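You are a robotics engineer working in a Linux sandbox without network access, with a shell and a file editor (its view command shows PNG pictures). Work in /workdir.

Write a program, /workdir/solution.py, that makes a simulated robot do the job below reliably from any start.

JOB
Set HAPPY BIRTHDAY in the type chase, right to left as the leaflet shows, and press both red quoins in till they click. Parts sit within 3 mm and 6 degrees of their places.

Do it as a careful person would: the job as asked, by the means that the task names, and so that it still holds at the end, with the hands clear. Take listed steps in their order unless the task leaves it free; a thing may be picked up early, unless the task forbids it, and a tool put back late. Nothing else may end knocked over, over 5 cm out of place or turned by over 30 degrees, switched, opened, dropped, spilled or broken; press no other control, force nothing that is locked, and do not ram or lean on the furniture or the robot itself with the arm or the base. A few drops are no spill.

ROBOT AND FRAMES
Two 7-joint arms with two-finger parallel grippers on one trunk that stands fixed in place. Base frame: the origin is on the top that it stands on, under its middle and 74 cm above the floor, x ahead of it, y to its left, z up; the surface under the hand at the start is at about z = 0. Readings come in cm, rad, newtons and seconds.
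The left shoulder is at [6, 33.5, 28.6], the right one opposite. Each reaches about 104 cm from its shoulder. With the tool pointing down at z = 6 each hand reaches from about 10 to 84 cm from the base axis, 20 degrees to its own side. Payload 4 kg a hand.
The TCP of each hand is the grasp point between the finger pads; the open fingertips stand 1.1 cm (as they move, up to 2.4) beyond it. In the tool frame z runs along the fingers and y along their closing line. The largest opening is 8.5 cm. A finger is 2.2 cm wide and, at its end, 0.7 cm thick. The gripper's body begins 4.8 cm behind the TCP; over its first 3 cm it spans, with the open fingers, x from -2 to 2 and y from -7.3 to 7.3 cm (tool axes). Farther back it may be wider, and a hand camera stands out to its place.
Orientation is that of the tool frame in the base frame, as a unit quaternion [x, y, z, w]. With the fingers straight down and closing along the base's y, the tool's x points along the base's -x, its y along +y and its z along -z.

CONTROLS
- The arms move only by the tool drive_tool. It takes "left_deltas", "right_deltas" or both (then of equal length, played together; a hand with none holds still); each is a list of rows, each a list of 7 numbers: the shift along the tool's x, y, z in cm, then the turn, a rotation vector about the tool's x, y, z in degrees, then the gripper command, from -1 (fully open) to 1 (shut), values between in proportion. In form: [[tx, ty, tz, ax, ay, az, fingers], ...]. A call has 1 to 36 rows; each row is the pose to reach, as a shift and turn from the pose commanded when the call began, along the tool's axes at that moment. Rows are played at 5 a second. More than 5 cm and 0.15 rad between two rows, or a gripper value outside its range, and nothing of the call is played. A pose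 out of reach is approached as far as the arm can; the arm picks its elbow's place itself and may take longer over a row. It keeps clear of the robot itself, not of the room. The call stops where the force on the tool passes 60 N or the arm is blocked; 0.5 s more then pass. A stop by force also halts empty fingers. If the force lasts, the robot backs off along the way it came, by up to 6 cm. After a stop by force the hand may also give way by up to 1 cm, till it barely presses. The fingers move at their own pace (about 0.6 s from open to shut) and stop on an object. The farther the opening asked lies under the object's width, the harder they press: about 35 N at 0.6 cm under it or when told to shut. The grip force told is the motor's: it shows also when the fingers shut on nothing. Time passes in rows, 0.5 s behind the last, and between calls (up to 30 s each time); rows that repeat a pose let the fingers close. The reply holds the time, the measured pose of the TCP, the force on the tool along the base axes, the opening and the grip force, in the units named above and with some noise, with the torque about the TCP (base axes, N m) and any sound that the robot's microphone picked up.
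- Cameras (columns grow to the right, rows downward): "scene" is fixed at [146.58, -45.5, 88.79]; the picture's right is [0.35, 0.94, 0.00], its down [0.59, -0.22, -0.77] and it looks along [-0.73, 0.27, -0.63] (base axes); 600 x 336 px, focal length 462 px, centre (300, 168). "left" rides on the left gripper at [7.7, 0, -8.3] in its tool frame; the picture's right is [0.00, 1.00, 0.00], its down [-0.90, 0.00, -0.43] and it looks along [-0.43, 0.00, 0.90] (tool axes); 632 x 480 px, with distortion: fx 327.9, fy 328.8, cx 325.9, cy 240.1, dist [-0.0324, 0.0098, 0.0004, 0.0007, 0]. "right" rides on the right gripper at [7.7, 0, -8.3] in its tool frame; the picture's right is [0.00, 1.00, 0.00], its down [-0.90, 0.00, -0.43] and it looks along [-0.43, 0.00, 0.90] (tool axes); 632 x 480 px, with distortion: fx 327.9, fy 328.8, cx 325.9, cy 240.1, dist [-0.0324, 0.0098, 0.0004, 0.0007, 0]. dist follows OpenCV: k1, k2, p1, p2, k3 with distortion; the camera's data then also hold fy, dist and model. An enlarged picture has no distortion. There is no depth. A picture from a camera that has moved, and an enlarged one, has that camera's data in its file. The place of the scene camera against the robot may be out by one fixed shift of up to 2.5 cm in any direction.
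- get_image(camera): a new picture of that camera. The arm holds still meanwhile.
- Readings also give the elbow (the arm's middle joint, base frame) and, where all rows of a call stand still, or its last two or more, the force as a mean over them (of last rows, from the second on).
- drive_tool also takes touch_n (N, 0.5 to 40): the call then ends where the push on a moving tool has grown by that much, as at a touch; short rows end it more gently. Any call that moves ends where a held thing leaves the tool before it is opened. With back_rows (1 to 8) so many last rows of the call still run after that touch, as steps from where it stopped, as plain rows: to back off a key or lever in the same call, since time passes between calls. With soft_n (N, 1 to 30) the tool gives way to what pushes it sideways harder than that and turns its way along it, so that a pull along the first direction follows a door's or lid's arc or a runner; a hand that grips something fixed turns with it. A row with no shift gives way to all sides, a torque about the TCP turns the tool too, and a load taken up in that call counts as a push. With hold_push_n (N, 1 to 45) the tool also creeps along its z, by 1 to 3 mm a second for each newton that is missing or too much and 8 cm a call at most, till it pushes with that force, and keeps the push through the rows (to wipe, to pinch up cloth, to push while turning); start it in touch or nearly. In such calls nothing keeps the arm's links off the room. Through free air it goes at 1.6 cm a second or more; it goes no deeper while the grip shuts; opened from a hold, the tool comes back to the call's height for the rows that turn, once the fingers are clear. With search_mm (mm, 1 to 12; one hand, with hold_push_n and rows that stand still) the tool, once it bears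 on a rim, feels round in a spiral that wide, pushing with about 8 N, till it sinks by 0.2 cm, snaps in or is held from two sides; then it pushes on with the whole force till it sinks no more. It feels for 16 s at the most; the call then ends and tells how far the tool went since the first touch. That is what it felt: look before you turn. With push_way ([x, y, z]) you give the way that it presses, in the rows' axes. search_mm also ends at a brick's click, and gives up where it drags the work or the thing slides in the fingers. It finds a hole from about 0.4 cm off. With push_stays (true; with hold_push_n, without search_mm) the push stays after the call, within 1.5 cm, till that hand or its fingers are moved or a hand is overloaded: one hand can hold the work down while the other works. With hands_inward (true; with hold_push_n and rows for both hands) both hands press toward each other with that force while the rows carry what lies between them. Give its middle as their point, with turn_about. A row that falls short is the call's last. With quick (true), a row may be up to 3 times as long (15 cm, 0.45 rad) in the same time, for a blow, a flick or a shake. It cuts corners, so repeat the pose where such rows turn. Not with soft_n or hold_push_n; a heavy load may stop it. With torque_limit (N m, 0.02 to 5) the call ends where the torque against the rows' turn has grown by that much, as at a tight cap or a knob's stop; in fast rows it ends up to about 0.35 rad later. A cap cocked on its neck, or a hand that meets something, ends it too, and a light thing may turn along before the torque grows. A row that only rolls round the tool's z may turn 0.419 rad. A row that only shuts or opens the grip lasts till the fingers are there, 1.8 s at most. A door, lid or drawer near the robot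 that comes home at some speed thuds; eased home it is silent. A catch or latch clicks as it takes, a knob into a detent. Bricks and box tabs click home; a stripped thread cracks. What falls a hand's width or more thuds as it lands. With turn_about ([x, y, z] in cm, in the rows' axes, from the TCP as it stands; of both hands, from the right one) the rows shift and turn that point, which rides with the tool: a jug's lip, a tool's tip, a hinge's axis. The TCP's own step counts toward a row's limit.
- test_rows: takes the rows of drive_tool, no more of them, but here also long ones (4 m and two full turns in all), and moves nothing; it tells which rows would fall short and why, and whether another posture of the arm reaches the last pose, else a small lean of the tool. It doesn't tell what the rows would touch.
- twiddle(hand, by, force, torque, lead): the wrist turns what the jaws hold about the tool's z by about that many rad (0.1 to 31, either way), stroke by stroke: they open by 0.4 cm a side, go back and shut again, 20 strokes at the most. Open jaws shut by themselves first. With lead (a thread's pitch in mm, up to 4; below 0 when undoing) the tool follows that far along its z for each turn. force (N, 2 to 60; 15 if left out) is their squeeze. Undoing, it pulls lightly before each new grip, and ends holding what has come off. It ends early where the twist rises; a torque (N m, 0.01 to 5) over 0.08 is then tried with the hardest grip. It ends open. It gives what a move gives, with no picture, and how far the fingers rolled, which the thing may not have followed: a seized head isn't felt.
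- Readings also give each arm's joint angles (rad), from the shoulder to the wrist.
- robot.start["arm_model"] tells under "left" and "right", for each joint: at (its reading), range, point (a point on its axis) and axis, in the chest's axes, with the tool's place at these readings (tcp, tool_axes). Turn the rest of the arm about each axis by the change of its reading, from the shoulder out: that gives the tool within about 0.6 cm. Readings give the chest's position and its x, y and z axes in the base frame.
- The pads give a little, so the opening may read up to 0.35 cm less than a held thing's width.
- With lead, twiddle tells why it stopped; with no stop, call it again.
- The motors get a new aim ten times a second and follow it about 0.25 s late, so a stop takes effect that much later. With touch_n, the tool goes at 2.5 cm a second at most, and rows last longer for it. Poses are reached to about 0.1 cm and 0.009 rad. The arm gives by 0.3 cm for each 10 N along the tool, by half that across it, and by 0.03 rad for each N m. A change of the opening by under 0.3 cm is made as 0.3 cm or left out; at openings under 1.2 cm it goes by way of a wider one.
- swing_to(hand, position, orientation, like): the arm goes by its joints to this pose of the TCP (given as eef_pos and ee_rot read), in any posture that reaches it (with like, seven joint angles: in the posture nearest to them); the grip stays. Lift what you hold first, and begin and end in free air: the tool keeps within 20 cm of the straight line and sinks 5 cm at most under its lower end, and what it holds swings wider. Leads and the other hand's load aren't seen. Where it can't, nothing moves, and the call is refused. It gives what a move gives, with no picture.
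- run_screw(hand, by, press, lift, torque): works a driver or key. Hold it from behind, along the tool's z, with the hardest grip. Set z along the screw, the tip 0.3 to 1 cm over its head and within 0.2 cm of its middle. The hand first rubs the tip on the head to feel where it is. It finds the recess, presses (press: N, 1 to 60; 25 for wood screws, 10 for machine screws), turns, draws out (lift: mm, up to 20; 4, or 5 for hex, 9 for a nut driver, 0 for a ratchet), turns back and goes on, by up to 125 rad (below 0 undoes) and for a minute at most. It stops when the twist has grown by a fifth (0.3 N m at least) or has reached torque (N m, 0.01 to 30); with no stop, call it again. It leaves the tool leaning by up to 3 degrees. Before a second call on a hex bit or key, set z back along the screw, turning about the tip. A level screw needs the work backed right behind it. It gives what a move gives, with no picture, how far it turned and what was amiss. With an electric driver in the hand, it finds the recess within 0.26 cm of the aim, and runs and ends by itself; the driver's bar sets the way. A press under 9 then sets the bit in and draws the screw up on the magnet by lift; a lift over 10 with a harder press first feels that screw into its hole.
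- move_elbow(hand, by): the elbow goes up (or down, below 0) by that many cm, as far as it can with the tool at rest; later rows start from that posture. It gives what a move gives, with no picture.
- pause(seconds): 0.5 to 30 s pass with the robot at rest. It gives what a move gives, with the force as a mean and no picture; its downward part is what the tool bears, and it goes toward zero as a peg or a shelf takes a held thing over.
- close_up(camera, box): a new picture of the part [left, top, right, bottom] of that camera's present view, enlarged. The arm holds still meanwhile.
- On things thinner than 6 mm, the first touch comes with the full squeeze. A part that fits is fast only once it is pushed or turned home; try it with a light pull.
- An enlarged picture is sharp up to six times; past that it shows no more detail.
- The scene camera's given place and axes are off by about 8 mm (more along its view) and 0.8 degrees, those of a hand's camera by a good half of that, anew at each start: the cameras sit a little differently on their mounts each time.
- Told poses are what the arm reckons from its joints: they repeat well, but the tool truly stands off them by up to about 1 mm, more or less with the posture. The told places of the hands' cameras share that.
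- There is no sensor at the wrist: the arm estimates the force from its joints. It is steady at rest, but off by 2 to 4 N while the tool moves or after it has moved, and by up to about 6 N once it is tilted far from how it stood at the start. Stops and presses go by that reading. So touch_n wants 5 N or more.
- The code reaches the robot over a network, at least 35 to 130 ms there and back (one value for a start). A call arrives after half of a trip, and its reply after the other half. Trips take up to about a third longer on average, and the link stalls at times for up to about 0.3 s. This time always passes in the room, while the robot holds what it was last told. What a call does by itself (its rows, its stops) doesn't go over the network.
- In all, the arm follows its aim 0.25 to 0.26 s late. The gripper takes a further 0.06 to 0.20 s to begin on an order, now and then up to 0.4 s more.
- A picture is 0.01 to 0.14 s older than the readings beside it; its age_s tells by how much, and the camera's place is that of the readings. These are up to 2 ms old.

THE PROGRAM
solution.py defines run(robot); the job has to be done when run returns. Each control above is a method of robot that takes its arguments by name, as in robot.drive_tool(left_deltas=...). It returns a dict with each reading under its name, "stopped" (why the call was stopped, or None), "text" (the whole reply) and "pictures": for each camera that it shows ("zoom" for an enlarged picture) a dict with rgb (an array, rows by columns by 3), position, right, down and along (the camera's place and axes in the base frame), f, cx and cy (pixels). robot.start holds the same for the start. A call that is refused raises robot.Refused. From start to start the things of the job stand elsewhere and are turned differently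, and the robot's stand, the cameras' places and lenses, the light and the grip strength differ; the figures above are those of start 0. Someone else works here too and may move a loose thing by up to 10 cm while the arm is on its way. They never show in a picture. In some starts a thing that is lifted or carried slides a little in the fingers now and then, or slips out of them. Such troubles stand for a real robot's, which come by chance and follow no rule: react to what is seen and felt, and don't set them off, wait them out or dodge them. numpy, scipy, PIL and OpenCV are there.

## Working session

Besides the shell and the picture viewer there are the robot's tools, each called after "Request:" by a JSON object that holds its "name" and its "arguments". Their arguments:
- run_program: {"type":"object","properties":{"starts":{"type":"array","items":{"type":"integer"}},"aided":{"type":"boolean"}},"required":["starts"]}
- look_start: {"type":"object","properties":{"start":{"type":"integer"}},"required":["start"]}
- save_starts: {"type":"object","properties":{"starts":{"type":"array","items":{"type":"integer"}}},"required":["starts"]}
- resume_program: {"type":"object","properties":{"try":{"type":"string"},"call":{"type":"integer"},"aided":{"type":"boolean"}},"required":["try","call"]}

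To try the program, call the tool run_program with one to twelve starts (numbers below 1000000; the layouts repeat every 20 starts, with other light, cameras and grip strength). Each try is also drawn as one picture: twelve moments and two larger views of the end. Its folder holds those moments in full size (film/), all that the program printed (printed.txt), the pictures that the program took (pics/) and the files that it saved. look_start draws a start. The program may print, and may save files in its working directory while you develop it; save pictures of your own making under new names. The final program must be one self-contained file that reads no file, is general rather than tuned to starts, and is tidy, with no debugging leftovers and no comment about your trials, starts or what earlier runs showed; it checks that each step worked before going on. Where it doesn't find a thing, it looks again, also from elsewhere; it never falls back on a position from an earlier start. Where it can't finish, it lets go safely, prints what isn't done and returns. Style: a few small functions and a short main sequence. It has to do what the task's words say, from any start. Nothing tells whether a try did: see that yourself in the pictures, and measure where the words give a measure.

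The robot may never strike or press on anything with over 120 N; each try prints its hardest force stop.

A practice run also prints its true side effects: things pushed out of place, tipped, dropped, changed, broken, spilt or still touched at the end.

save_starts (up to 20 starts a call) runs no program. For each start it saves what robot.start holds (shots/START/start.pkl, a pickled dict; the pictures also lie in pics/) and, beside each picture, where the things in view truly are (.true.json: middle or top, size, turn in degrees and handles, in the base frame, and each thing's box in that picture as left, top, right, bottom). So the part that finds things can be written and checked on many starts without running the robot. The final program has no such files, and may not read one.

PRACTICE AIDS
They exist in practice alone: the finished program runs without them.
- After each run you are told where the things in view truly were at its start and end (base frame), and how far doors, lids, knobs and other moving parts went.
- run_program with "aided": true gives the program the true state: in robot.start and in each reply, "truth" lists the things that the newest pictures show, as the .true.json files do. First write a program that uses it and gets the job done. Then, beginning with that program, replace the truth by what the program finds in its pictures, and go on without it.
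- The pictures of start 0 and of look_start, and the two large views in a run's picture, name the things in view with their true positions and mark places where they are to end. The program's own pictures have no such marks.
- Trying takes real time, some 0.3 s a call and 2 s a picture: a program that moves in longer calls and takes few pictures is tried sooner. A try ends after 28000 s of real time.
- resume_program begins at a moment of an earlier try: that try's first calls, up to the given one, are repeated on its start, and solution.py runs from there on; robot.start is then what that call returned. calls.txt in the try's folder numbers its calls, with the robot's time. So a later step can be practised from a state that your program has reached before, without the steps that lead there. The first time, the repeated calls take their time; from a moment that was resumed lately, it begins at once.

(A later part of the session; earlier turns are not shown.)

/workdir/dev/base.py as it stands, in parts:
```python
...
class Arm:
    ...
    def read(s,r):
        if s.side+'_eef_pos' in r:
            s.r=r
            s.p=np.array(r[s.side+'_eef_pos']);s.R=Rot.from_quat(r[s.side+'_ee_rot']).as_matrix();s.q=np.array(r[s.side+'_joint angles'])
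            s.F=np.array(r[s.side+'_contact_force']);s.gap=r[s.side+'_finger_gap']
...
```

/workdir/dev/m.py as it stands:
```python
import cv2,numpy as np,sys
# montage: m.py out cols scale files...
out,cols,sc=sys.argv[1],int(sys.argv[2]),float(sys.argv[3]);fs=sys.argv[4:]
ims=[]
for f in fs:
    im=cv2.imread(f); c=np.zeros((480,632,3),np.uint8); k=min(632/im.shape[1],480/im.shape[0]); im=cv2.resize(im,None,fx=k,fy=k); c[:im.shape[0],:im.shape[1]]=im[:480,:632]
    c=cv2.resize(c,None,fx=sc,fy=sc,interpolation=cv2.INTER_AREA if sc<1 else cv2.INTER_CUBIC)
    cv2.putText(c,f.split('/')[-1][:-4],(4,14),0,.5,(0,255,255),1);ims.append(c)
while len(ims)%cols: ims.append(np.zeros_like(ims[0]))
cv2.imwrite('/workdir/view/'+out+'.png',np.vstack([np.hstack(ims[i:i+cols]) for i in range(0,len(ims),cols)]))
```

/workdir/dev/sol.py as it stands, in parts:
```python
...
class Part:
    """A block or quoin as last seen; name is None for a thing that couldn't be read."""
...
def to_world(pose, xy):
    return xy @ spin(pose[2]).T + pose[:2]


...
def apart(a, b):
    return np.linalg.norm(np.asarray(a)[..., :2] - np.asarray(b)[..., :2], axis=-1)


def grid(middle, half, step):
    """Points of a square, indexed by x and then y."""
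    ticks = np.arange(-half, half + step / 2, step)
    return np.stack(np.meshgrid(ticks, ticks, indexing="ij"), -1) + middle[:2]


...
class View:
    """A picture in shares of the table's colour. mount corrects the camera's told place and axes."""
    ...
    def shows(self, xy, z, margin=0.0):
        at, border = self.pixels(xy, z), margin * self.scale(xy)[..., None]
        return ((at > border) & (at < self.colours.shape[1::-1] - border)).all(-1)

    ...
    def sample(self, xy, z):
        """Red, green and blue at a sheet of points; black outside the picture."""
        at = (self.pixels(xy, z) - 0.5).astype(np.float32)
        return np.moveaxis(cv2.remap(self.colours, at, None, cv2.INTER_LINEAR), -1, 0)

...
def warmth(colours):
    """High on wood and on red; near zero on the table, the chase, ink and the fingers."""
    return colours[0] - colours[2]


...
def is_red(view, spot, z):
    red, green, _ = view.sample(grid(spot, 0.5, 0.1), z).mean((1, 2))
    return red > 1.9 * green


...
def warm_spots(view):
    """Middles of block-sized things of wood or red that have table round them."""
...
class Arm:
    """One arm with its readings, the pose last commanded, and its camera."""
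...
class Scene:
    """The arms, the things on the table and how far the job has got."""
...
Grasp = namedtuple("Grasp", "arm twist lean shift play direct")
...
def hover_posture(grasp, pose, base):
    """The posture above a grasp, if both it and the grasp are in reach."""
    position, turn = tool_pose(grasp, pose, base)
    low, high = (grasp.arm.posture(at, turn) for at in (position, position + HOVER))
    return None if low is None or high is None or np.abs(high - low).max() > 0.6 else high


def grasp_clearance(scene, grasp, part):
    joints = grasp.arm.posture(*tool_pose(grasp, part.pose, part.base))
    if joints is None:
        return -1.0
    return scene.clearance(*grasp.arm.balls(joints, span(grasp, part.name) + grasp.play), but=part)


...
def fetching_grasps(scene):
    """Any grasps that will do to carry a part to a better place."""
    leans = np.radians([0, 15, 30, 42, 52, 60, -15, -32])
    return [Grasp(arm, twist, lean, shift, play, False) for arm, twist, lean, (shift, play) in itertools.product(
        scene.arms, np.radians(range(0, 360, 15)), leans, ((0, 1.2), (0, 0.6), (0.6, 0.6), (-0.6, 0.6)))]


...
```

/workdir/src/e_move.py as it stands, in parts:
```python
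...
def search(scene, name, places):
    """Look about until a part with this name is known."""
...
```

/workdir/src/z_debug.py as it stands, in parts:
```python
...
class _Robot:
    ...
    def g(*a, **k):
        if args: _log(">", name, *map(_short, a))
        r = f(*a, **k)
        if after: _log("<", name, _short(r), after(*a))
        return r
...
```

```bash
cd /workdir && cat > dev/st.py <<'E'
import pickle,time,sys,json,glob
exec(open('/workdir/dev/sol.py').read())
np.set_printoptions(precision=2,suppress=True,linewidth=160)
def load(path):
    j=json.load(open(path+'.json')); j={k:(np.array(v) if isinstance(v,list) else v) for k,v in j.items()}
    j['rgb']=cv2.imread(path+'.png')[...,::-1].copy()
    return j
def state(path):
    d=pickle.load(open(path,'rb')); sc=Scene.__new__(Scene); sc.__dict__.update(d)
    sc.arms=[]
    for a in d['arms']:
        arm=Arm.__new__(Arm); arm.__dict__.update(a); sc.arms.append(arm)
    sc.arm=sc.arms[d['arm']]; sc.parts=[Part(**p) for p in d['parts']]
    return sc
E
cat > dev/t1.py <<'E'
exec(open('/workdir/dev/st.py').read())
for f,n in(('runs/019_start7/state257.pkl','I'),('runs/019_start15/state401.pkl','Y')):
    sc=state(f); print(sc.chase,sc.leaflet,[(p.name,p.pose) for p in sc.parts])
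    for p in sc.parts:
        if p.name==n:
            R=[(grasp_clearance(sc,g,p),g.arm.side,round(np.degrees(g.twist)),round(np.degrees(g.lean)),g.shift,g.play) for g in fetching_grasps(sc) if hover_posture(g,p.pose,0) is not None]
            R.sort(reverse=True); print(len(R)); [print(r) for r in R[:8]]
E
python3 dev/t1.py
```

```text
[55.04 -6.18 -0.  ] [59.   22.5  -0.03] [('I', array([43.09, -7.26,  2.75])), ('D', array([40.97,  0.48,  5.75])), ('T', array([36.07,  2.8 ,  1.44])), ('quoin', array([72.17, -4.85,  5.83])), ('R', array([77.48,  0.48,  4.68])), ('E', array([ 72.28, -11.99,   0.05])), ('A', array([52.74,  7.37,  5.7 ])), ('Y', array([80.9 , -6.61,  5.8 ])), ('H', array([86.6 , -8.75,  4.27])), ('N', array([ 26.24, -12.18,  -0.02]))]
1211
(np.float64(0.13455334259002683), 'left', 195, 0, -0.6, 0.6)
(np.float64(0.1345533425899984), 'right', 195, 0, -0.6, 0.6)
(np.float64(0.1345533425899913), 'right', 15, 0, 0.6, 0.6)
(np.float64(0.1345533425899913), 'left', 15, 0, 0.6, 0.6)
(np.float64(0.1339556565521257), 'right', 195, 15, -0.6, 0.6)
(np.float64(0.1339556565521044), 'left', 15, -15, 0.6, 0.6)
(np.float64(0.13395565655208308), 'right', 15, -15, 0.6, 0.6)
(np.float64(0.13395565655207597), 'left', 195, 15, -0.6, 0.6)
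[54.95 -6.07  0.  ] [51.5 23.5  0. ] [('Y', array([75.54, 14.15,  0.87])), ('E', array([ 72.36, -11.86,   0.04])), ('N', array([ 26.21, -12.33,   3.13])), ('quoin', array([ 81.92, -19.79,   5.75]))]
418
(np.float64(0.05623470427460742), 'left', 105, 0, 0.6, 0.6)
(np.float64(-0.17464810696983202), 'left', 120, 0, 0.6, 0.6)
(np.float64(-0.5384166773193563), 'left', 90, 0, 0.6, 0.6)
(np.float64(-0.6225488025753436), 'left', 120, 15, -0.6, 0.6)
(np.float64(-0.6627713390317115), 'right', 180, 30, -0.6, 0.6)
(np.float64(-0.6627713390317115), 'left', 180, 30, -0.6, 0.6)
(np.float64(-0.6868957698987873), 'left', 0, -32, 0.6, 0.6)
(np.float64(-0.6868957698988015), 'right', 0, -32, 0.6, 0.6)
```

```bash
cd /workdir && ls runs/019_start15/film runs/019_start10/pics | tail -30; dev/lg 019_start10 all | sed -n '/bring  1/,$p' | grep -v "  drive" | head -50
```

```text
376_zoom.json
376_zoom.png
385_right.json
385_right.png
394_right.json
394_right.png
395_zoom.json
395_zoom.png
403_right.json
403_right.png
413_right.json
413_right.png
414_zoom.json
414_zoom.png
422_right.json
422_right.png

runs/019_start15/film:
00_0s.png
01_28s.png
02_65s.png
03_90s.png
04_117s.png
05_148s.png
06_179s.png
07_223s.png
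08_281s.png
09_352s.png
10_439s.png
11_536s.png
[ 182  239.3   195] > bring  1
[ 182  239.3   195] > approach  B [62.3  -8.71 -0.  ]
[ 183  242.8   197]     swing l [ 67.68 -10.92   8.18] err [-0.04 -0.06 -0.03] q [ 0.72  1.29  0.04  0.34  0.2   1.4  -1.12] gap 0.0 F [-0.1  0.4  0.2]
[ 184  244.2   198] < hover_over (G(left tw90 ln15 sh-0.60 pl0.6 fetch) B[ 67.51 -10.99 112.31]b0.0m0.15) 
[ 186  244.2   200] < read_block B[ 67.58 -11.01 112.29]b0.0m0.07 
[ 186  244.2   200] < read_block E[ 72.37 -11.75   1.73]b0.0m0.05 
[ 187  244.2   200] < approach (G(left tw90 ln15 sh-0.60 pl0.6 fetch) B[ 67.58 -11.01 112.29]b0.0m0.07) 
[ 192  250.6   204] > put_down  [62.3  -8.71 -0.  ]
[ 193  253.0   206]     swing l [ 48.17 -17.93   8.18] err [-0.09 -0.03 -0.06] q [ 1.01  1.    0.04  0.99  0.26  1.1  -1.49] gap 1.76 F [ 3.  -0.6 -0.6]
[ 197  258.3   210] > approach  B [62.3  -8.71 -0.  ]
[ 198  263.1   213]     swing l [ 48.14 -18.34   8.35] err [0.01 0.01 0.01] q [ 0.9   1.05  0.06  0.85 -0.05  1.24 -2.82] gap 3.12 F [ 0.4 -1.5 -0.5]
[ 199  264.1   213] < hover_over (G(left tw180 ln0 sh0.37 pl1.1 direct) B[ 48.   -18.   112.29]b0.0m1.00) 
[ 201  264.1   215] < read_block B[ 47.96 -17.94 112.43]b0.0m0.05 
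[ 202  264.1   215] < approach (G(left tw180 ln0 sh0.37 pl1.1 direct) B[ 47.96 -17.94 112.43]b0.0m0.05) 
[ 207  270.2   218] > set_part  1 [62.3  -8.71 -0.  ]
[ 208  277.2   225]     swing l [61.93 -8.7   9.15] err [-0.02 -0.05 -0.03] q [ 0.64  1.17 -0.02  0.55  0.02  1.42 -0.64] gap 2.4 F [ 1.  -1.  -0.5]
[ 209  277.2   226] < measure_chase None [55.07 -5.87] -0.09 HELD B off [ 0.18  0.05 -0.03] yaw 0.0 tilt 0
[ 212  281.4   230] < lower_into_slot 6.50 asked 6.50 sideways -0.04
[ 217  288.8   236]   verify B[62.24 -8.68 -0.01]b0.8m0.08 [-0.03  0.    0.  ]
[ 217  288.8   236] < set_part None ends [-5.62  6.29]
[ 217  288.8   236] > bring  1
[ 217  288.8   236] > aim_camera  [ 53.97 -21.15   0.  ] 28
[ 218  292.8   238]     swing l [ 56.54 -16.7   19.03] err [-0.01  0.05 -0.02] q [ 0.65  1.12 -0.02  0.4  -0.28  1.59 -1.71] gap 3.4 F [ 2.   0.  -1.8]
[ 221  294.0   240] < read_block T[  54.14  -21.75 -136.91]b0.0m0.03 
[ 222  294.0   241] < read_block E[ 41.77 -22.55 -95.47]b0.0m0.29 
[ 222  294.0   241] > aim_camera  [ 41.97 -22.25   0.  ] 28
[ 223  294.0   241]   REFUSED swing_to left [ 41.76 -22.62  19.75] it found no way there; nothing moved
[ 223  294.0   241]     swing l [ 56.54 -16.7   19.03] err [ 0.    0.04 -0.  ] q [ 0.65  1.11 -0.02  0.41 -0.28  1.58 -1.71] gap 8.53 F [ 1.9  0.7 -1.3]
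[ 224  296.1   242]     swing l [ 48.48 -19.6   21.79] err [-0.01  0.01  0.08] q [ 0.82  1.    0.01  0.54 -0.15  1.58 -1.87] gap 8.53 F [-0.9 -1.5 -0.8]
[ 225  296.1   242]   REFUSED swing_to left [ 41.76 -22.62  19.75] it found no way there; nothing moved
[ 225  296.1   242]     swing l [ 48.48 -19.6   21.79] err [-0.01  0.01  0.08] q [ 0.82  1.    0.01  0.54 -0.15  1.58 -1.87] gap 8.53 F [-0.9 -1.5 -0.8]
[ 226  296.1   242]   REFUSED swing_to left [ 41.61 -22.46  19.75] it found no way there; nothing moved
[ 226  296.1   242]     swing l [ 48.48 -19.6   21.79] err [-0.01  0.01  0.08] q [ 0.82  1.    0.01  0.54 -0.15  1.58 -1.87] gap 8.53 F [-0.9 -1.5 -0.8]
[ 227  297.5   243]     swing l [ 44.5  -20.36  23.39] err [-0.02 -0.09  0.01] q [ 0.91  0.94  0.    0.59 -0.07  1.59 -1.7 ] gap 8.53 F [ 0.6  0.4 -0.2]
[ 228  297.5   243]   REFUSED swing_to left [ 41.61 -22.46  19.75] it found no way there; nothing moved
[ 228  297.5   243]     swing l [ 44.5  -20.36  23.39] err [-0.02 -0.09  0.01] q [ 0.91  0.94  0.    0.59 -0.07  1.59 -1.7 ] gap 8.53 F [ 0.6  0.4 -0.2]
[ 229  297.5   243]   REFUSED swing_to left [ 41.55 -22.25  19.75] it found no way there; nothing moved
[ 229  297.5   243]     swing l [ 44.5  -20.36  23.39] err [-0.02 -0.09  0.01] q [ 0.91  0.94  0.    0.59 -0.07  1.59 -1.7 ] gap 8.53 F [ 0.6  0.4 -0.2]
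[ 230  297.5   243]   REFUSED swing_to left [ 42.48 -20.56  24.2 ] it found no way there; nothing moved
[ 230  297.5   243]     swing l [ 44.5  -20.36  23.39] err [-0.02 -0.09  0.01] q [ 0.91  0.94  0.    0.59 -0.07  1.59 -1.7 ] gap 8.53 F [ 0.6  0.4 -0.2]
[ 231  297.5   243]   REFUSED swing_to left [ 41.97 -22.67  19.75] it found no way there; nothing moved
[ 231  297.5   243]     swing l [ 44.5  -20.36  23.39] err [-0.02 -0.09  0.01] q [ 0.91  0.94  0.    0.59 -0.07  1.59 -1.7 ] gap 8.53 F [ 0.6  0.4 -0.2]
[ 232  297.5   243]   REFUSED swing_to left [ 42.69 -20.75  24.22] it found no way there; nothing moved
[ 232  297.5   243]     swing l [ 44.5  -20.36  23.39] err [-0.02 -0.09  0.01] q [ 0.91  0.94  0.    0.59 -0.07  1.59 -1.7 ] gap 8.53 F [ 0.6  0.4 -0.2]
[ 233  297.5   243]   REFUSED swing_to left [ 41.61 -22.04  19.75] it found no way there; nothing moved
[ 233  297.5   243]     swing l [ 44.5  -20.36  23.39] err [-0.02 -0.09  0.01] q [ 0.91  0.94  0.    0.59 -0.07  1.59 -1.7 ] gap 8.53 F [ 0.6  0.4 -0.2]
[ 234  297.5   244]   REFUSED swing_to left [ 42.51 -20.46  24.2 ] it found no way there; nothing moved
[ 234  297.5   244]     swing l [ 44.5  -20.36  23.39] err [-0.02 -0.09  0.01] q [ 0.91  0.94  0.    0.59 -0.07  1.59 -1.7 ] gap 8.53 F [ 0.6  0.4 -0.2]
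[ 235  299.8   245]     swing l [ 46.42 -19.68  19.03] err [ 0.02  0.   -0.03] q [ 0.78  1.07 -0.02  0.51 -0.27  1.64 -1.32] gap 8.53 F [ 0.3 -1.5  0.2]
[ 237  299.8   246] < read_block I[  41.76  -22.61 -115.47]b0.0m0.05 
```

```bash
cd /workdir && P=runs/019_start10/pics; ls runs/019_start15/pics | grep png | head -30 | tr '\n' ' '; python3 dev/m.py a 2 1.0 $P/422_right.png $P/403_right.png runs/019_start15/film/11_536s.png runs/019_start15/pics/000_scene.png
```

```text
000_left.png 000_right.png 000_scene.png 005_right.png 007_left.png 009_right.png 012_left.png 016_left.png 018_left.png 021_left.png 023_left.png 027_right.png 029_right.png 032_right.png 034_right.png 036_right.png 037_zoom.png 038_zoom.png 039_zoom.png 040_zoom.png 041_zoom.png 043_zoom.png 044_zoom.png 045_zoom.png 049_right.png 050_zoom.png 060_right.png 069_right.png 073_right.png 074_zoom.png 
```

View /workdir/view/a.png

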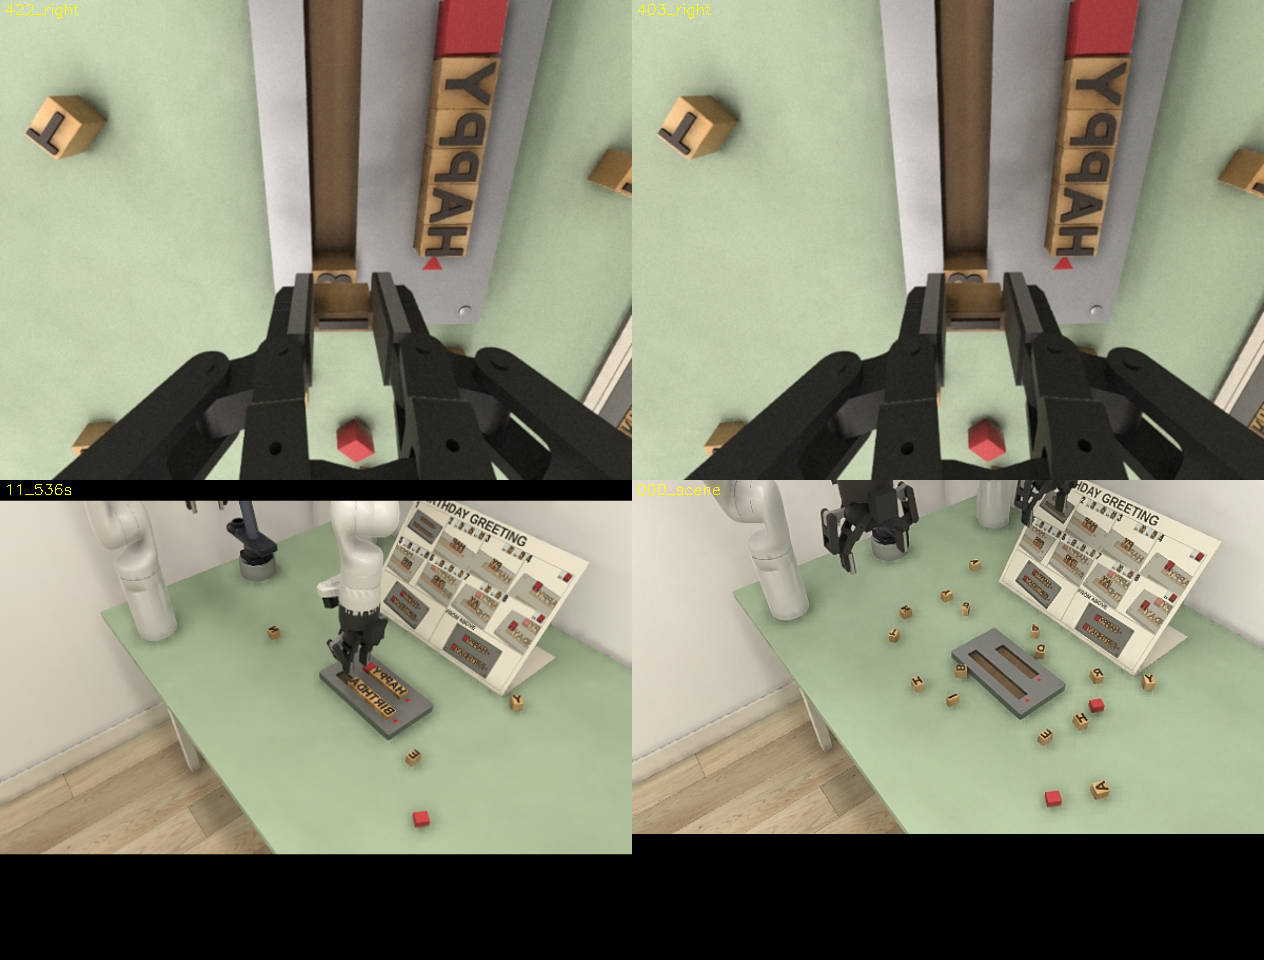

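```bash
cd /workdir && ls shots | tr '\n' ' '; python3 - <<'E'
import glob,re,json,numpy as np
for f in sorted(glob.glob('runs/01[89]_start*/log.txt')):
    s=int(re.search(r'start(\d+)',f)[1]); l=[x for x in open(f) if '< survey' in x][0]
    p=[float(x) for x in re.search(r'leaflet \[(.*?)\]',l)[1].split()]
    for g in glob.glob(f'shots/{s}/**/*.true.json',recursive=True):
        t=json.load(open(g)); t=t['things'] if isinstance(t,dict) else t
        t=[x for x in t if 'leaf' in x['name']]
        if t:
            t=t[0]; c=np.array(t['centre'][:2]); y=np.radians(t['yaw']); d=np.array(p[:2])-c
            print(s, np.round([d@[np.cos(y),np.sin(y)], d@[-np.sin(y),np.cos(y)]],1), round((np.degrees(p[2])-t['yaw']+90)%180-90,1), t.get('size')); break
E
```

```text
0 1 10 11 12 13 14 15 16 17 18 19 2 3 4 5 6 7 8 9 1 [0.5 0.8] 0.0 [42.0, 19.3, 26.5]
11 [0.5 0.2] 2.2 [42.0, 19.3, 26.5]
16 [-0.4  0.1] -0.8 [42.0, 19.3, 26.5]
2 [1.2 0.5] -0.8 [42.0, 19.3, 26.5]
3 [-0.6  0.5] 0.7 [42.0, 19.3, 26.5]
5 [0.4 0.4] -0.1 [42.0, 19.3, 26.5]
9 [0.3 0.9] 1.0 [42.0, 19.3, 26.5]
0 [0.3 0.5] 1.7 [42.0, 19.3, 26.5]
10 [0.3 0.3] -1.0 [42.0, 19.3, 26.5]
12 [0.6 0.6] -1.0 [42.0, 19.3, 26.5]
13 [0.4 1. ] -0.2 [42.0, 19.3, 26.5]
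14 [0.1 0.7] 0.0 [42.0, 19.3, 26.5]
15 [0.2 0.2] 0.0 [42.0, 19.3, 26.5]
16 [-0.4  0.1] -0.8 [42.0, 19.3, 26.5]
17 [-0.5  0.2] 0.0 [42.0, 19.3, 26.5]
4 [-0.5  0.3] -0.9 [42.0, 19.3, 26.5]
6 [ 0.3 -0.4] -0.0 [42.0, 19.3, 26.5]
7 [0.3 0.3] 0.3 [42.0, 19.3, 26.5]
8 [-0.2  0.5] 1.1 [42.0, 19.3, 26.5]
```

```bash
cd /workdir && cat > dev/t2.py <<'E'
exec(open('/workdir/dev/st.py').read())
def fg(scene,sp):
    leans = np.radians([0, 15, 30, 42, 52, 60, -15, -32])
    return [Grasp(arm, twist, lean, shift, play, False) for arm, twist, lean, (shift, play) in itertools.product(
        scene.arms, np.radians(range(0, 360, 15)), leans, sp)]
for f,n in(('runs/019_start7/state257.pkl','I'),('runs/019_start15/state401.pkl','Y')):
    sc=state(f)
    for p in sc.parts:
        if p.name==n:
            t=time.time()
            R=[(round(grasp_clearance(sc,g,p),2),g.arm.side,round(np.degrees(g.twist)),round(np.degrees(g.lean)),g.shift,g.play) for g in fg(sc,((1.0,.5),(-1.0,.5),(.6,.6),(-.6,.6))) if hover_posture(g,p.pose,0) is not None]
            R.sort(reverse=True); print(len(R),time.time()-t); [print(r) for r in R[:12]]
E
python3 dev/t2.py; nproc
```

```text
1207 3.0371670722961426
(np.float64(0.54), 'right', 195, 0, -1.0, 0.5)
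(np.float64(0.54), 'right', 15, 0, 1.0, 0.5)
(np.float64(0.54), 'left', 195, 0, -1.0, 0.5)
(np.float64(0.54), 'left', 15, 0, 1.0, 0.5)
(np.float64(0.52), 'right', 210, 0, -1.0, 0.5)
(np.float64(0.52), 'right', 30, 0, 1.0, 0.5)
(np.float64(0.52), 'left', 210, 0, -1.0, 0.5)
(np.float64(0.52), 'left', 30, 0, 1.0, 0.5)
(np.float64(0.51), 'right', 195, 15, -1.0, 0.5)
(np.float64(0.51), 'right', 15, -15, 1.0, 0.5)
(np.float64(0.51), 'left', 195, 15, -1.0, 0.5)
(np.float64(0.51), 'left', 15, -15, 1.0, 0.5)
433 1.1904840469360352
(np.float64(0.06), 'left', 105, 0, 0.6, 0.6)
(np.float64(-0.16), 'left', 105, 0, 1.0, 0.5)
(np.float64(-0.17), 'left', 120, 0, 0.6, 0.6)
(np.float64(-0.37), 'left', 120, 15, -1.0, 0.5)
(np.float64(-0.54), 'left', 90, 0, 0.6, 0.6)
(np.float64(-0.58), 'left', 120, 0, 1.0, 0.5)
(np.float64(-0.62), 'left', 120, 15, -0.6, 0.6)
(np.float64(-0.66), 'right', 180, 30, -0.6, 0.6)
(np.float64(-0.66), 'left', 180, 30, -0.6, 0.6)
(np.float64(-0.68), 'right', 180, 42, -1.0, 0.5)
(np.float64(-0.68), 'left', 180, 42, -1.0, 0.5)
(np.float64(-0.69), 'right', 0, -32, 0.6, 0.6)
2
```

```bash
cd /workdir && ls runs/019_start0/pics | grep png | awk -F_ '$1>185 && $1<215 || $1>375 && $1<400' | tr '\n' ' '; echo; ls runs/019_start14/pics | grep png | awk -F_ '$1>345 && $1<385' | tr '\n' ' ';  dev/lg 019_start14 all | grep -A22 "TROUBLE the part slipped" | grep -v drive
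```

```text
197_right.png 198_zoom.png 208_scene.png 212_right.png 213_zoom.png 376_right.png 377_zoom.png 387_scene.png 391_right.png 393_right.png 394_zoom.png 396_right.png 398_right.png 399_zoom.png 
349_right.png 350_zoom.png 360_scene.png 364_right.png 365_zoom.png 368_right.png 369_zoom.png 373_right.png 374_zoom.png 377_right.png 378_zoom.png 382_right.png 383_zoom.png [ 320  437.3   391] TROUBLE the part slipped out of the fingers [ 54.6  -17.54   8.66]
[ 322  438.8   392]   TRUTH [('t block', [56.3, -13.5, 1.2], -72.0, 180)]
[ 322  438.8   392]     swing r [ 54.6  -17.54   8.66] err [0. 0. 0.] q [ 0.3   0.71 -0.01  1.58  0.    0.85  0.92] gap 0.0 F [-0.3 -0.3  0. ]
[ 322  438.8   392] > back_off  [57.62 -8.67  0.  ]
[ 323  439.7   393] > aim_camera  [ 54.6  -17.54   8.66] 28
[ 324  441.4   395]     swing r [ 54.39 -17.9   19.75] err [0.01 0.01 0.02] q [ 0.3   0.56 -0.01  1.46  0.01  1.13  0.74] gap 0.0 F [ 0.5 -0.3 -0.9]
[ 327  442.7   397] < read_block T[ 56.15 -13.5  107.83]b0.0m0.01 
[ 327  442.7   397] > approach  T [57.62 -8.67  0.  ]
[ 328  446.5   400]     swing r [ 56.34 -14.07   8.35] err [0.   0.04 0.03] q [ 0.36  0.77  0.01  1.47 -0.01  0.91  1.52] gap 8.53 F [ 0.2 -0.8 -0.4]
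[ 329  447.6   401] < hover_over (G(right tw180 ln0 sh0.60 pl0.6 fetch) T[ 56.15 -13.5  107.83]b0.0m0.01) 
[ 331  447.6   402] < read_block P[ 56.19 -13.59 -72.34]b0.0m0.01 
[ 331  447.6   402] TROUBLE no way was found to take the T [ 56.34 -14.04   8.38]
[ 331  447.6   402] > back_off  [57.62 -8.67  0.  ]
[ 332  448.9   403] > aim_camera  [ 56.34 -14.04   8.38] 28
[ 333  450.5   404]     swing r [ 56.55 -14.4   19.75] err [-0.01 -0.01  0.04] q [ 0.33  0.63 -0.04  1.33  0.02  1.18  1.72] gap 4.6 F [ 0.7 -0.2 -1.7]
[ 336  451.7   406] < read_block T[ 56.22 -13.51 107.56]b0.0m0.02 
[ 336  451.7   406] > approach  T [57.62 -8.67  0.  ]
[ 337  454.0   408]     swing r [ 56.4  -14.08   8.35] err [-0.05  0.   -0.07] q [0.36 0.77 0.01 1.48 0.   0.9  1.52] gap 8.53 F [-0.8 -0.1 -0.3]
```

```bash
cd /workdir && P=runs/019_start0/pics; Q=runs/019_start14/pics; python3 dev/m.py a 2 1.0 $P/212_right.png $P/391_right.png $Q/365_zoom.png $Q/369_zoom.png
```

```text
(no output)
```

View /workdir/view/a.png

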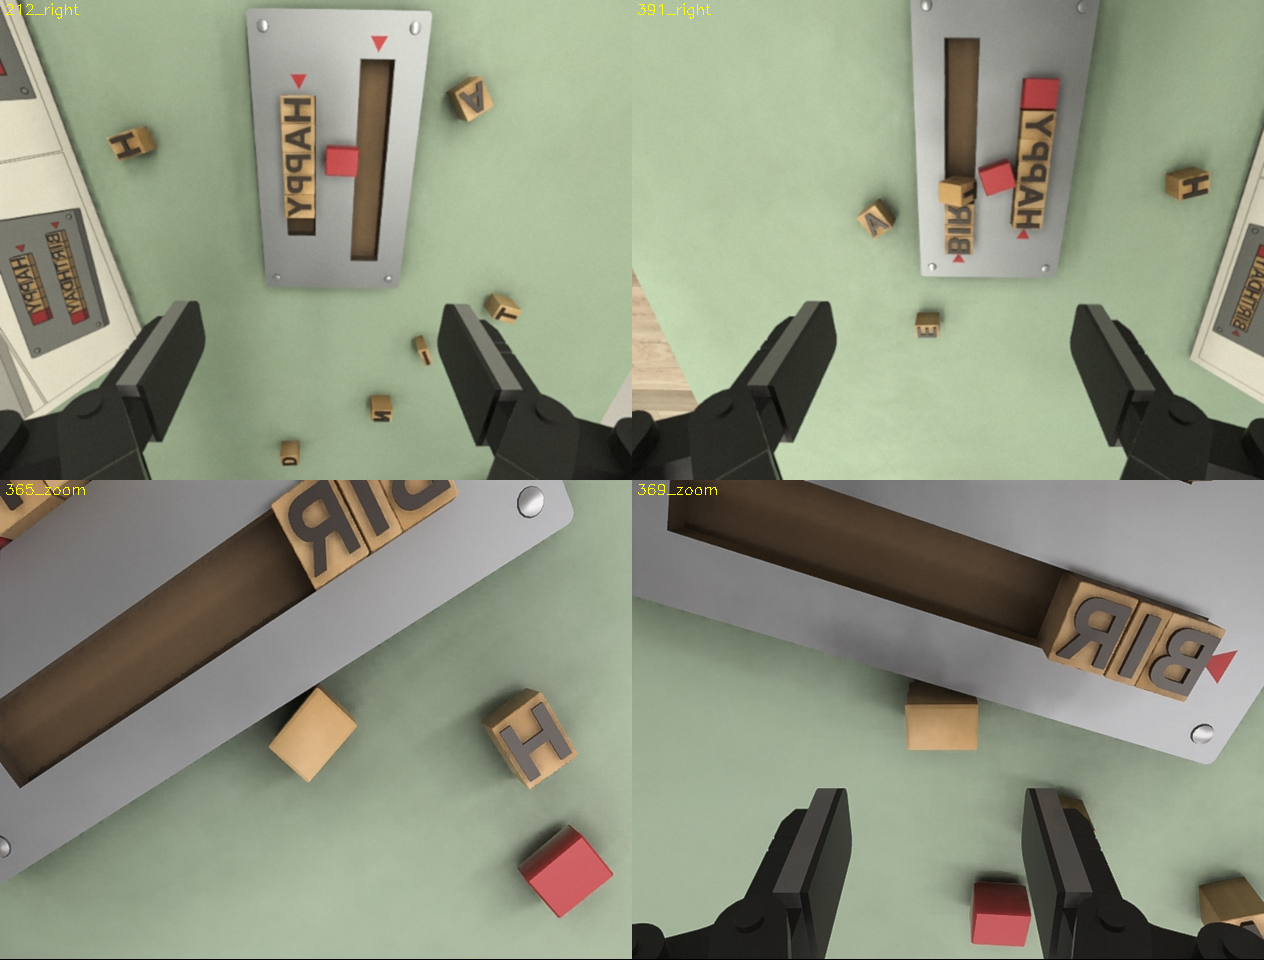

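```bash
cd /workdir && python3 - <<'E'
import cv2,numpy as np
Q='runs/019_start14/pics/'
def crop(f,x,y,h=70,k=4): 
    im=cv2.imread(Q+f); return cv2.resize(im[max(y-h,0):max(y-h,0)+2*h,min(x-h,632-2*h):min(x-h,632-2*h)+2*h],None,fx=k,fy=k,interpolation=cv2.INTER_CUBIC)
print(cv2.imread(Q+'365_zoom.png').shape)
cv2.imwrite('view/a.png',np.vstack([np.hstack([crop('365_zoom.png',313,254),crop('365_zoom.png',566,392)]),np.hstack([crop('369_zoom.png',310,240),crop('369_zoom.png',368,410)])]))
E
```

```text
(479, 632, 3)Traceback (most recent call last):
  File "<stdin>", line 6, in <module>
    return _nx.concatenate(arrs, 1, dtype=dtype, casting=casting)
           ~~~~~~~~~~~~~~~^^^^^^^^^^^^^^^^^^^^^^^^^^^^^^^^^^^^^^^
ValueError: all the input array dimensions except for the concatenation axis must match exactly, but along dimension 0, the array at index 0 has size 560 and the array at index 1 has size 556
```

View /workdir/view/a.png

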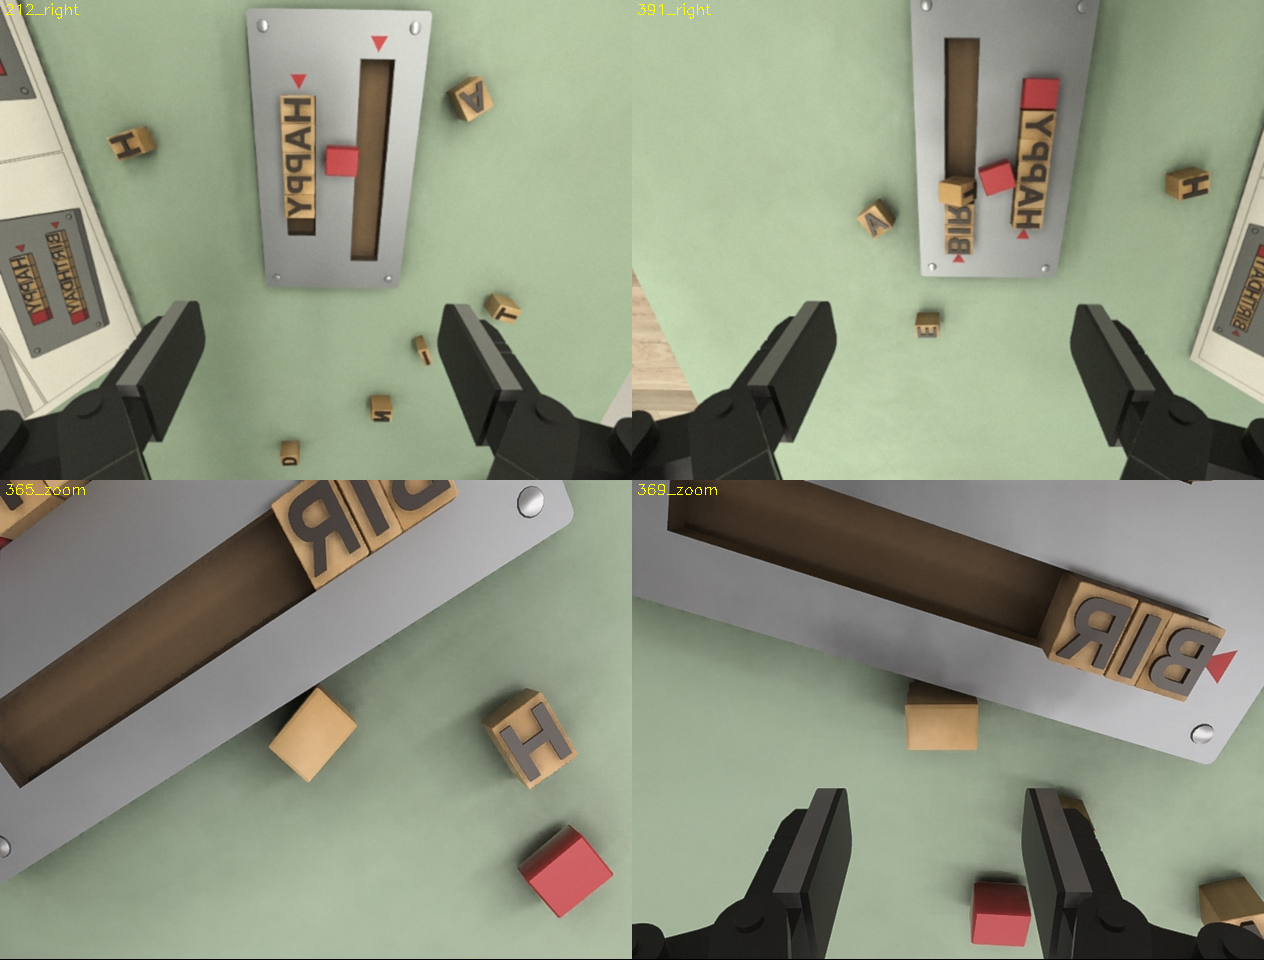

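```bash
cd /workdir && python3 - <<'E'
import cv2,numpy as np
Q='runs/019_start14/pics/'
def crop(f,x,y,h=60,k=4): 
    im=cv2.imread(Q+f); return cv2.resize(im[y-h:y+h,x-h:x+h],None,fx=k,fy=k,interpolation=cv2.INTER_CUBIC)
cv2.imwrite('view/a.png',np.vstack([np.hstack([crop('365_zoom.png',313,254),crop('365_zoom.png',566,392)]),np.hstack([crop('369_zoom.png',310,240),crop('369_zoom.png',368,415)])]))
E
```

```text
(no output)
```

View /workdir/view/a.png

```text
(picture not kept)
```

```bash
cd /workdir
cat dev/x1.py | head -40; python3 - <<'E'
import json,glob
f=glob.glob('/workdir/shots/0/**/*.true.json',recursive=True)[0]
t=json.load(open(f)); print(type(t)); t=t['things'] if isinstance(t,dict) else t
for x in t[:2]+[y for y in t if 'quoin' in y['name']][:1]: print(x)
E
```

```text
def run(robot):
    robot=_Robot(robot)
    scene=Scene(robot); survey(scene)
    arm=scene.arms[0]; calibrate(scene,arm)
    q=np.array([71.9,1.3]); out=[]
    for yaw in np.radians([11,-79,191,101]):
        for lean in(-0.6,0.0,0.6):
            if aim_camera(scene,q,17,[arm],[yaw],[lean]):
                v=arm.look(); z=arm.close_up(v,q); out.append((v.picture,z.picture))
    _pickle.dump((arm.mount,out),open('quoin.pkl','wb'))
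<class 'dict'>
{'name': 'wooden letter h block', 'centre': [53.6, -17.4, 1.2], 'size': [1.8, 2.4, 2.3], 'yaw': 104.0, 'tilt': 0, 'foot_top_z': [0.0, 2.3], 'box': [279, 185, 289, 197]}
{'name': 'wooden letter a block', 'centre': [60.6, -16.0, 1.2], 'size': [2.0, 2.4, 2.3], 'yaw': 124.0, 'tilt': 0, 'foot_top_z': [0.0, 2.3], 'box': [291, 200, 303, 213]}
{'name': 'red quoin', 'centre': [71.9, 1.3, 1.0], 'size': [2.0, 2.4, 2.0], 'yaw': -169.0, 'tilt': 0, 'foot_top_z': [0.0, 2.1], 'box': [368, 214, 381, 225]}
```

```bash
cd /workdir && mkdir -p old && cp -r src old/src_019 && cat > dev/t3.py <<'E'
exec(open('/workdir/dev/st.py').read())
sc=state('runs/019_start0/state346.pkl')
v=View(load('runs/019_start0/pics/391_right'),sc.arms[0].mount)
xy=grid(sc.chase,13,0.04)
w=warmth(v.sample(xy,2.5))
im=cv2.applyColorMap(np.uint8((w/0.8).clip(0,1)*255),cv2.COLORMAP_TURBO)
sc=state('runs/019_start14/state320.pkl')
v=View(load('runs/019_start14/pics/364_right'),sc.arms[0].mount)
w=warmth(v.sample(grid(np.array([56.,-10]),13,0.04),2.5))
im2=cv2.applyColorMap(np.uint8((w/0.8).clip(0,1)*255),cv2.COLORMAP_TURBO)
bar=cv2.applyColorMap(np.uint8(np.tile(np.linspace(255,0,len(im))[:,None],(1,30))),cv2.COLORMAP_TURBO)
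cv2.imwrite('view/a.png',np.hstack([im,im2,bar]))
E
python3 dev/t3.py
```

```text
(no output)
```

View /workdir/view/a.png

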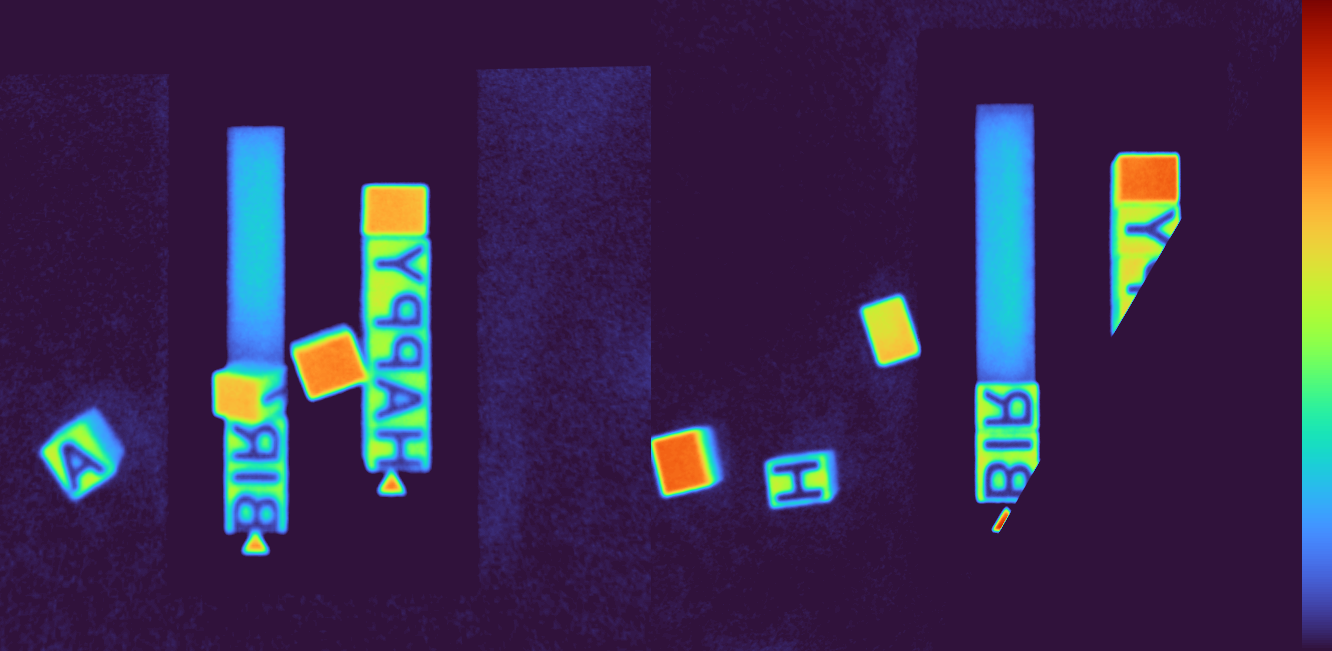

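```bash
cd /workdir && cat > dev/t4.py <<'E'
exec(open('/workdir/dev/st.py').read())
import re,os
for d in sorted(glob.glob('runs/01[89]_start*')):
    L=open(d+'/log.txt').read()
    cal=re.findall(r'> calibrate +(\w+)',L); res=re.findall(r'< calibrate None \[(.*?)\] \[(.*?)\] \[(.*?)\]',L)
    out=[]
    for side,r in zip(cal,res):
        chase=np.array(r[0].split(),float); mount=np.r_[np.array(r[1].split(),float),np.radians(np.array(r[2].split(),float))]
        fl=[];wd=[]
        for f in sorted(glob.glob(d+f'/pics/*_{side}.png'))[3:9]:
            v=View(load(f[:-4]),mount)
            xy=to_world(chase,np.stack(np.meshgrid(np.arange(-7,7,.1),np.arange(-3.6,-2,.1)),-1))
            if v.shows(xy,1.5).mean()>.7 and v.eye[2]<32:
                fl.append(np.percentile(ndimage.uniform_filter(warmth(v.sample(xy,1.5)),3),98))
            for s in warm_spots(v):
                if apart(s,v.eye)<12 and not is_red(v,s,1): wd.append(np.percentile(warmth(v.sample(grid(s,1,.08),1.5)),80))
        out.append(f"{side} floor {np.array(fl)} wood {np.min(wd or [0]):.2f}-{np.max(wd or [0]):.2f}")
    print(d[5:],*out)
E
python3 dev/t4.py
```

```text
018_start1 left floor [0.27 0.24 0.27] wood 0.47-0.47 right floor [0.25 0.23 0.26 0.29 0.26] wood 0.38-0.47
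018_start11 left floor [0.28 0.26 0.28 0.3  0.3 ] wood 0.36-0.44 right floor [0.27 0.27 0.26 0.27 0.23 0.25] wood 0.31-0.38
018_start16 left floor [0.25 0.24 0.26 0.27] wood 0.28-0.35 right floor [0.24 0.24 0.26 0.27 0.28] wood 0.45-0.51
018_start19 right floor [0.26 0.26 0.26 0.27 0.27] wood 0.37-0.49 left floor [0.25 0.24 0.26 0.27 0.25 0.26] wood 0.30-0.46
018_start2 left floor [0.27 0.26 0.29 0.3  0.3 ] wood 0.28-0.50 right floor [0.27 0.24 0.27 0.31] wood 0.28-0.52
018_start3 left floor [0.26 0.23 0.27 0.29 0.28] wood 0.32-0.54 right floor [0.27 0.24 0.27 0.31 0.21] wood 0.29-0.47
018_start5 right floor [0.26 0.26 0.25 0.27 0.27] wood 0.30-0.50 left floor [0.26 0.23 0.25 0.28] wood 0.34-0.50
018_start9 left floor [0.26 0.26 0.28 0.22] wood 0.37-0.40 right floor [0.27 0.23 0.26 0.28] wood 0.36-0.47
019_start0 left floor [0.27 0.25 0.28 0.3 ] wood 0.38-0.46 right floor [0.27 0.24 0.27 0.29 0.3  0.23] wood 0.39-0.45
019_start10 left floor [0.27 0.25 0.28 0.29 0.28] wood 0.37-0.49 right floor [0.26 0.24 0.27 0.3  0.31] wood 0.31-0.46
019_start12 left floor [0.26 0.24 0.27] wood 0.37-0.45 right floor [0.26 0.23 0.26 0.3 ] wood 0.30-0.41
019_start13 right floor [0.26 0.27 0.25 0.26 0.27] wood 0.38-0.43 left floor [0.26 0.25 0.25 0.29] wood 0.38-0.46
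019_start14 left floor [0.26 0.26 0.28 0.28 0.28] wood 0.37-0.44 right floor [0.27 0.24 0.28 0.3 ] wood 0.34-0.44
019_start15 left floor [0.27 0.24 0.28 0.31] wood 0.30-0.41 right floor [0.28 0.24 0.26 0.29 0.26 0.24] wood 0.27-0.37
019_start16 left floor [0.25 0.24 0.26 0.27] wood 0.27-0.34 right floor [0.24 0.24 0.26 0.27 0.28] wood 0.43-0.51
019_start17 left floor [0.25 0.25 0.27 0.3  0.29] wood 0.22-0.48 right floor [0.26 0.23 0.26 0.31 0.3  0.27] wood 0.30-0.46
019_start4 right floor [0.26 0.25 0.25 0.25 0.23] wood 0.34-0.43 left floor [0.26 0.25 0.26 0.29 0.23 0.24] wood 0.30-0.42
019_start6 left floor [0.27 0.24 0.27 0.28] wood 0.39-0.49 right floor [0.28 0.24 0.26 0.28 0.28 0.26] wood 0.31-0.47
019_start7 left floor [0.25 0.24 0.26 0.28 0.26] wood 0.30-0.42 right floor [0.25 0.22 0.25 0.28 0.28 0.23] wood 0.27-0.37
019_start8 left floor [0.27 0.24 0.27 0.29 0.28] wood 0.34-0.43 right floor [0.28 0.23 0.25 0.31 0.22 0.27] wood 0.32-0.46
```

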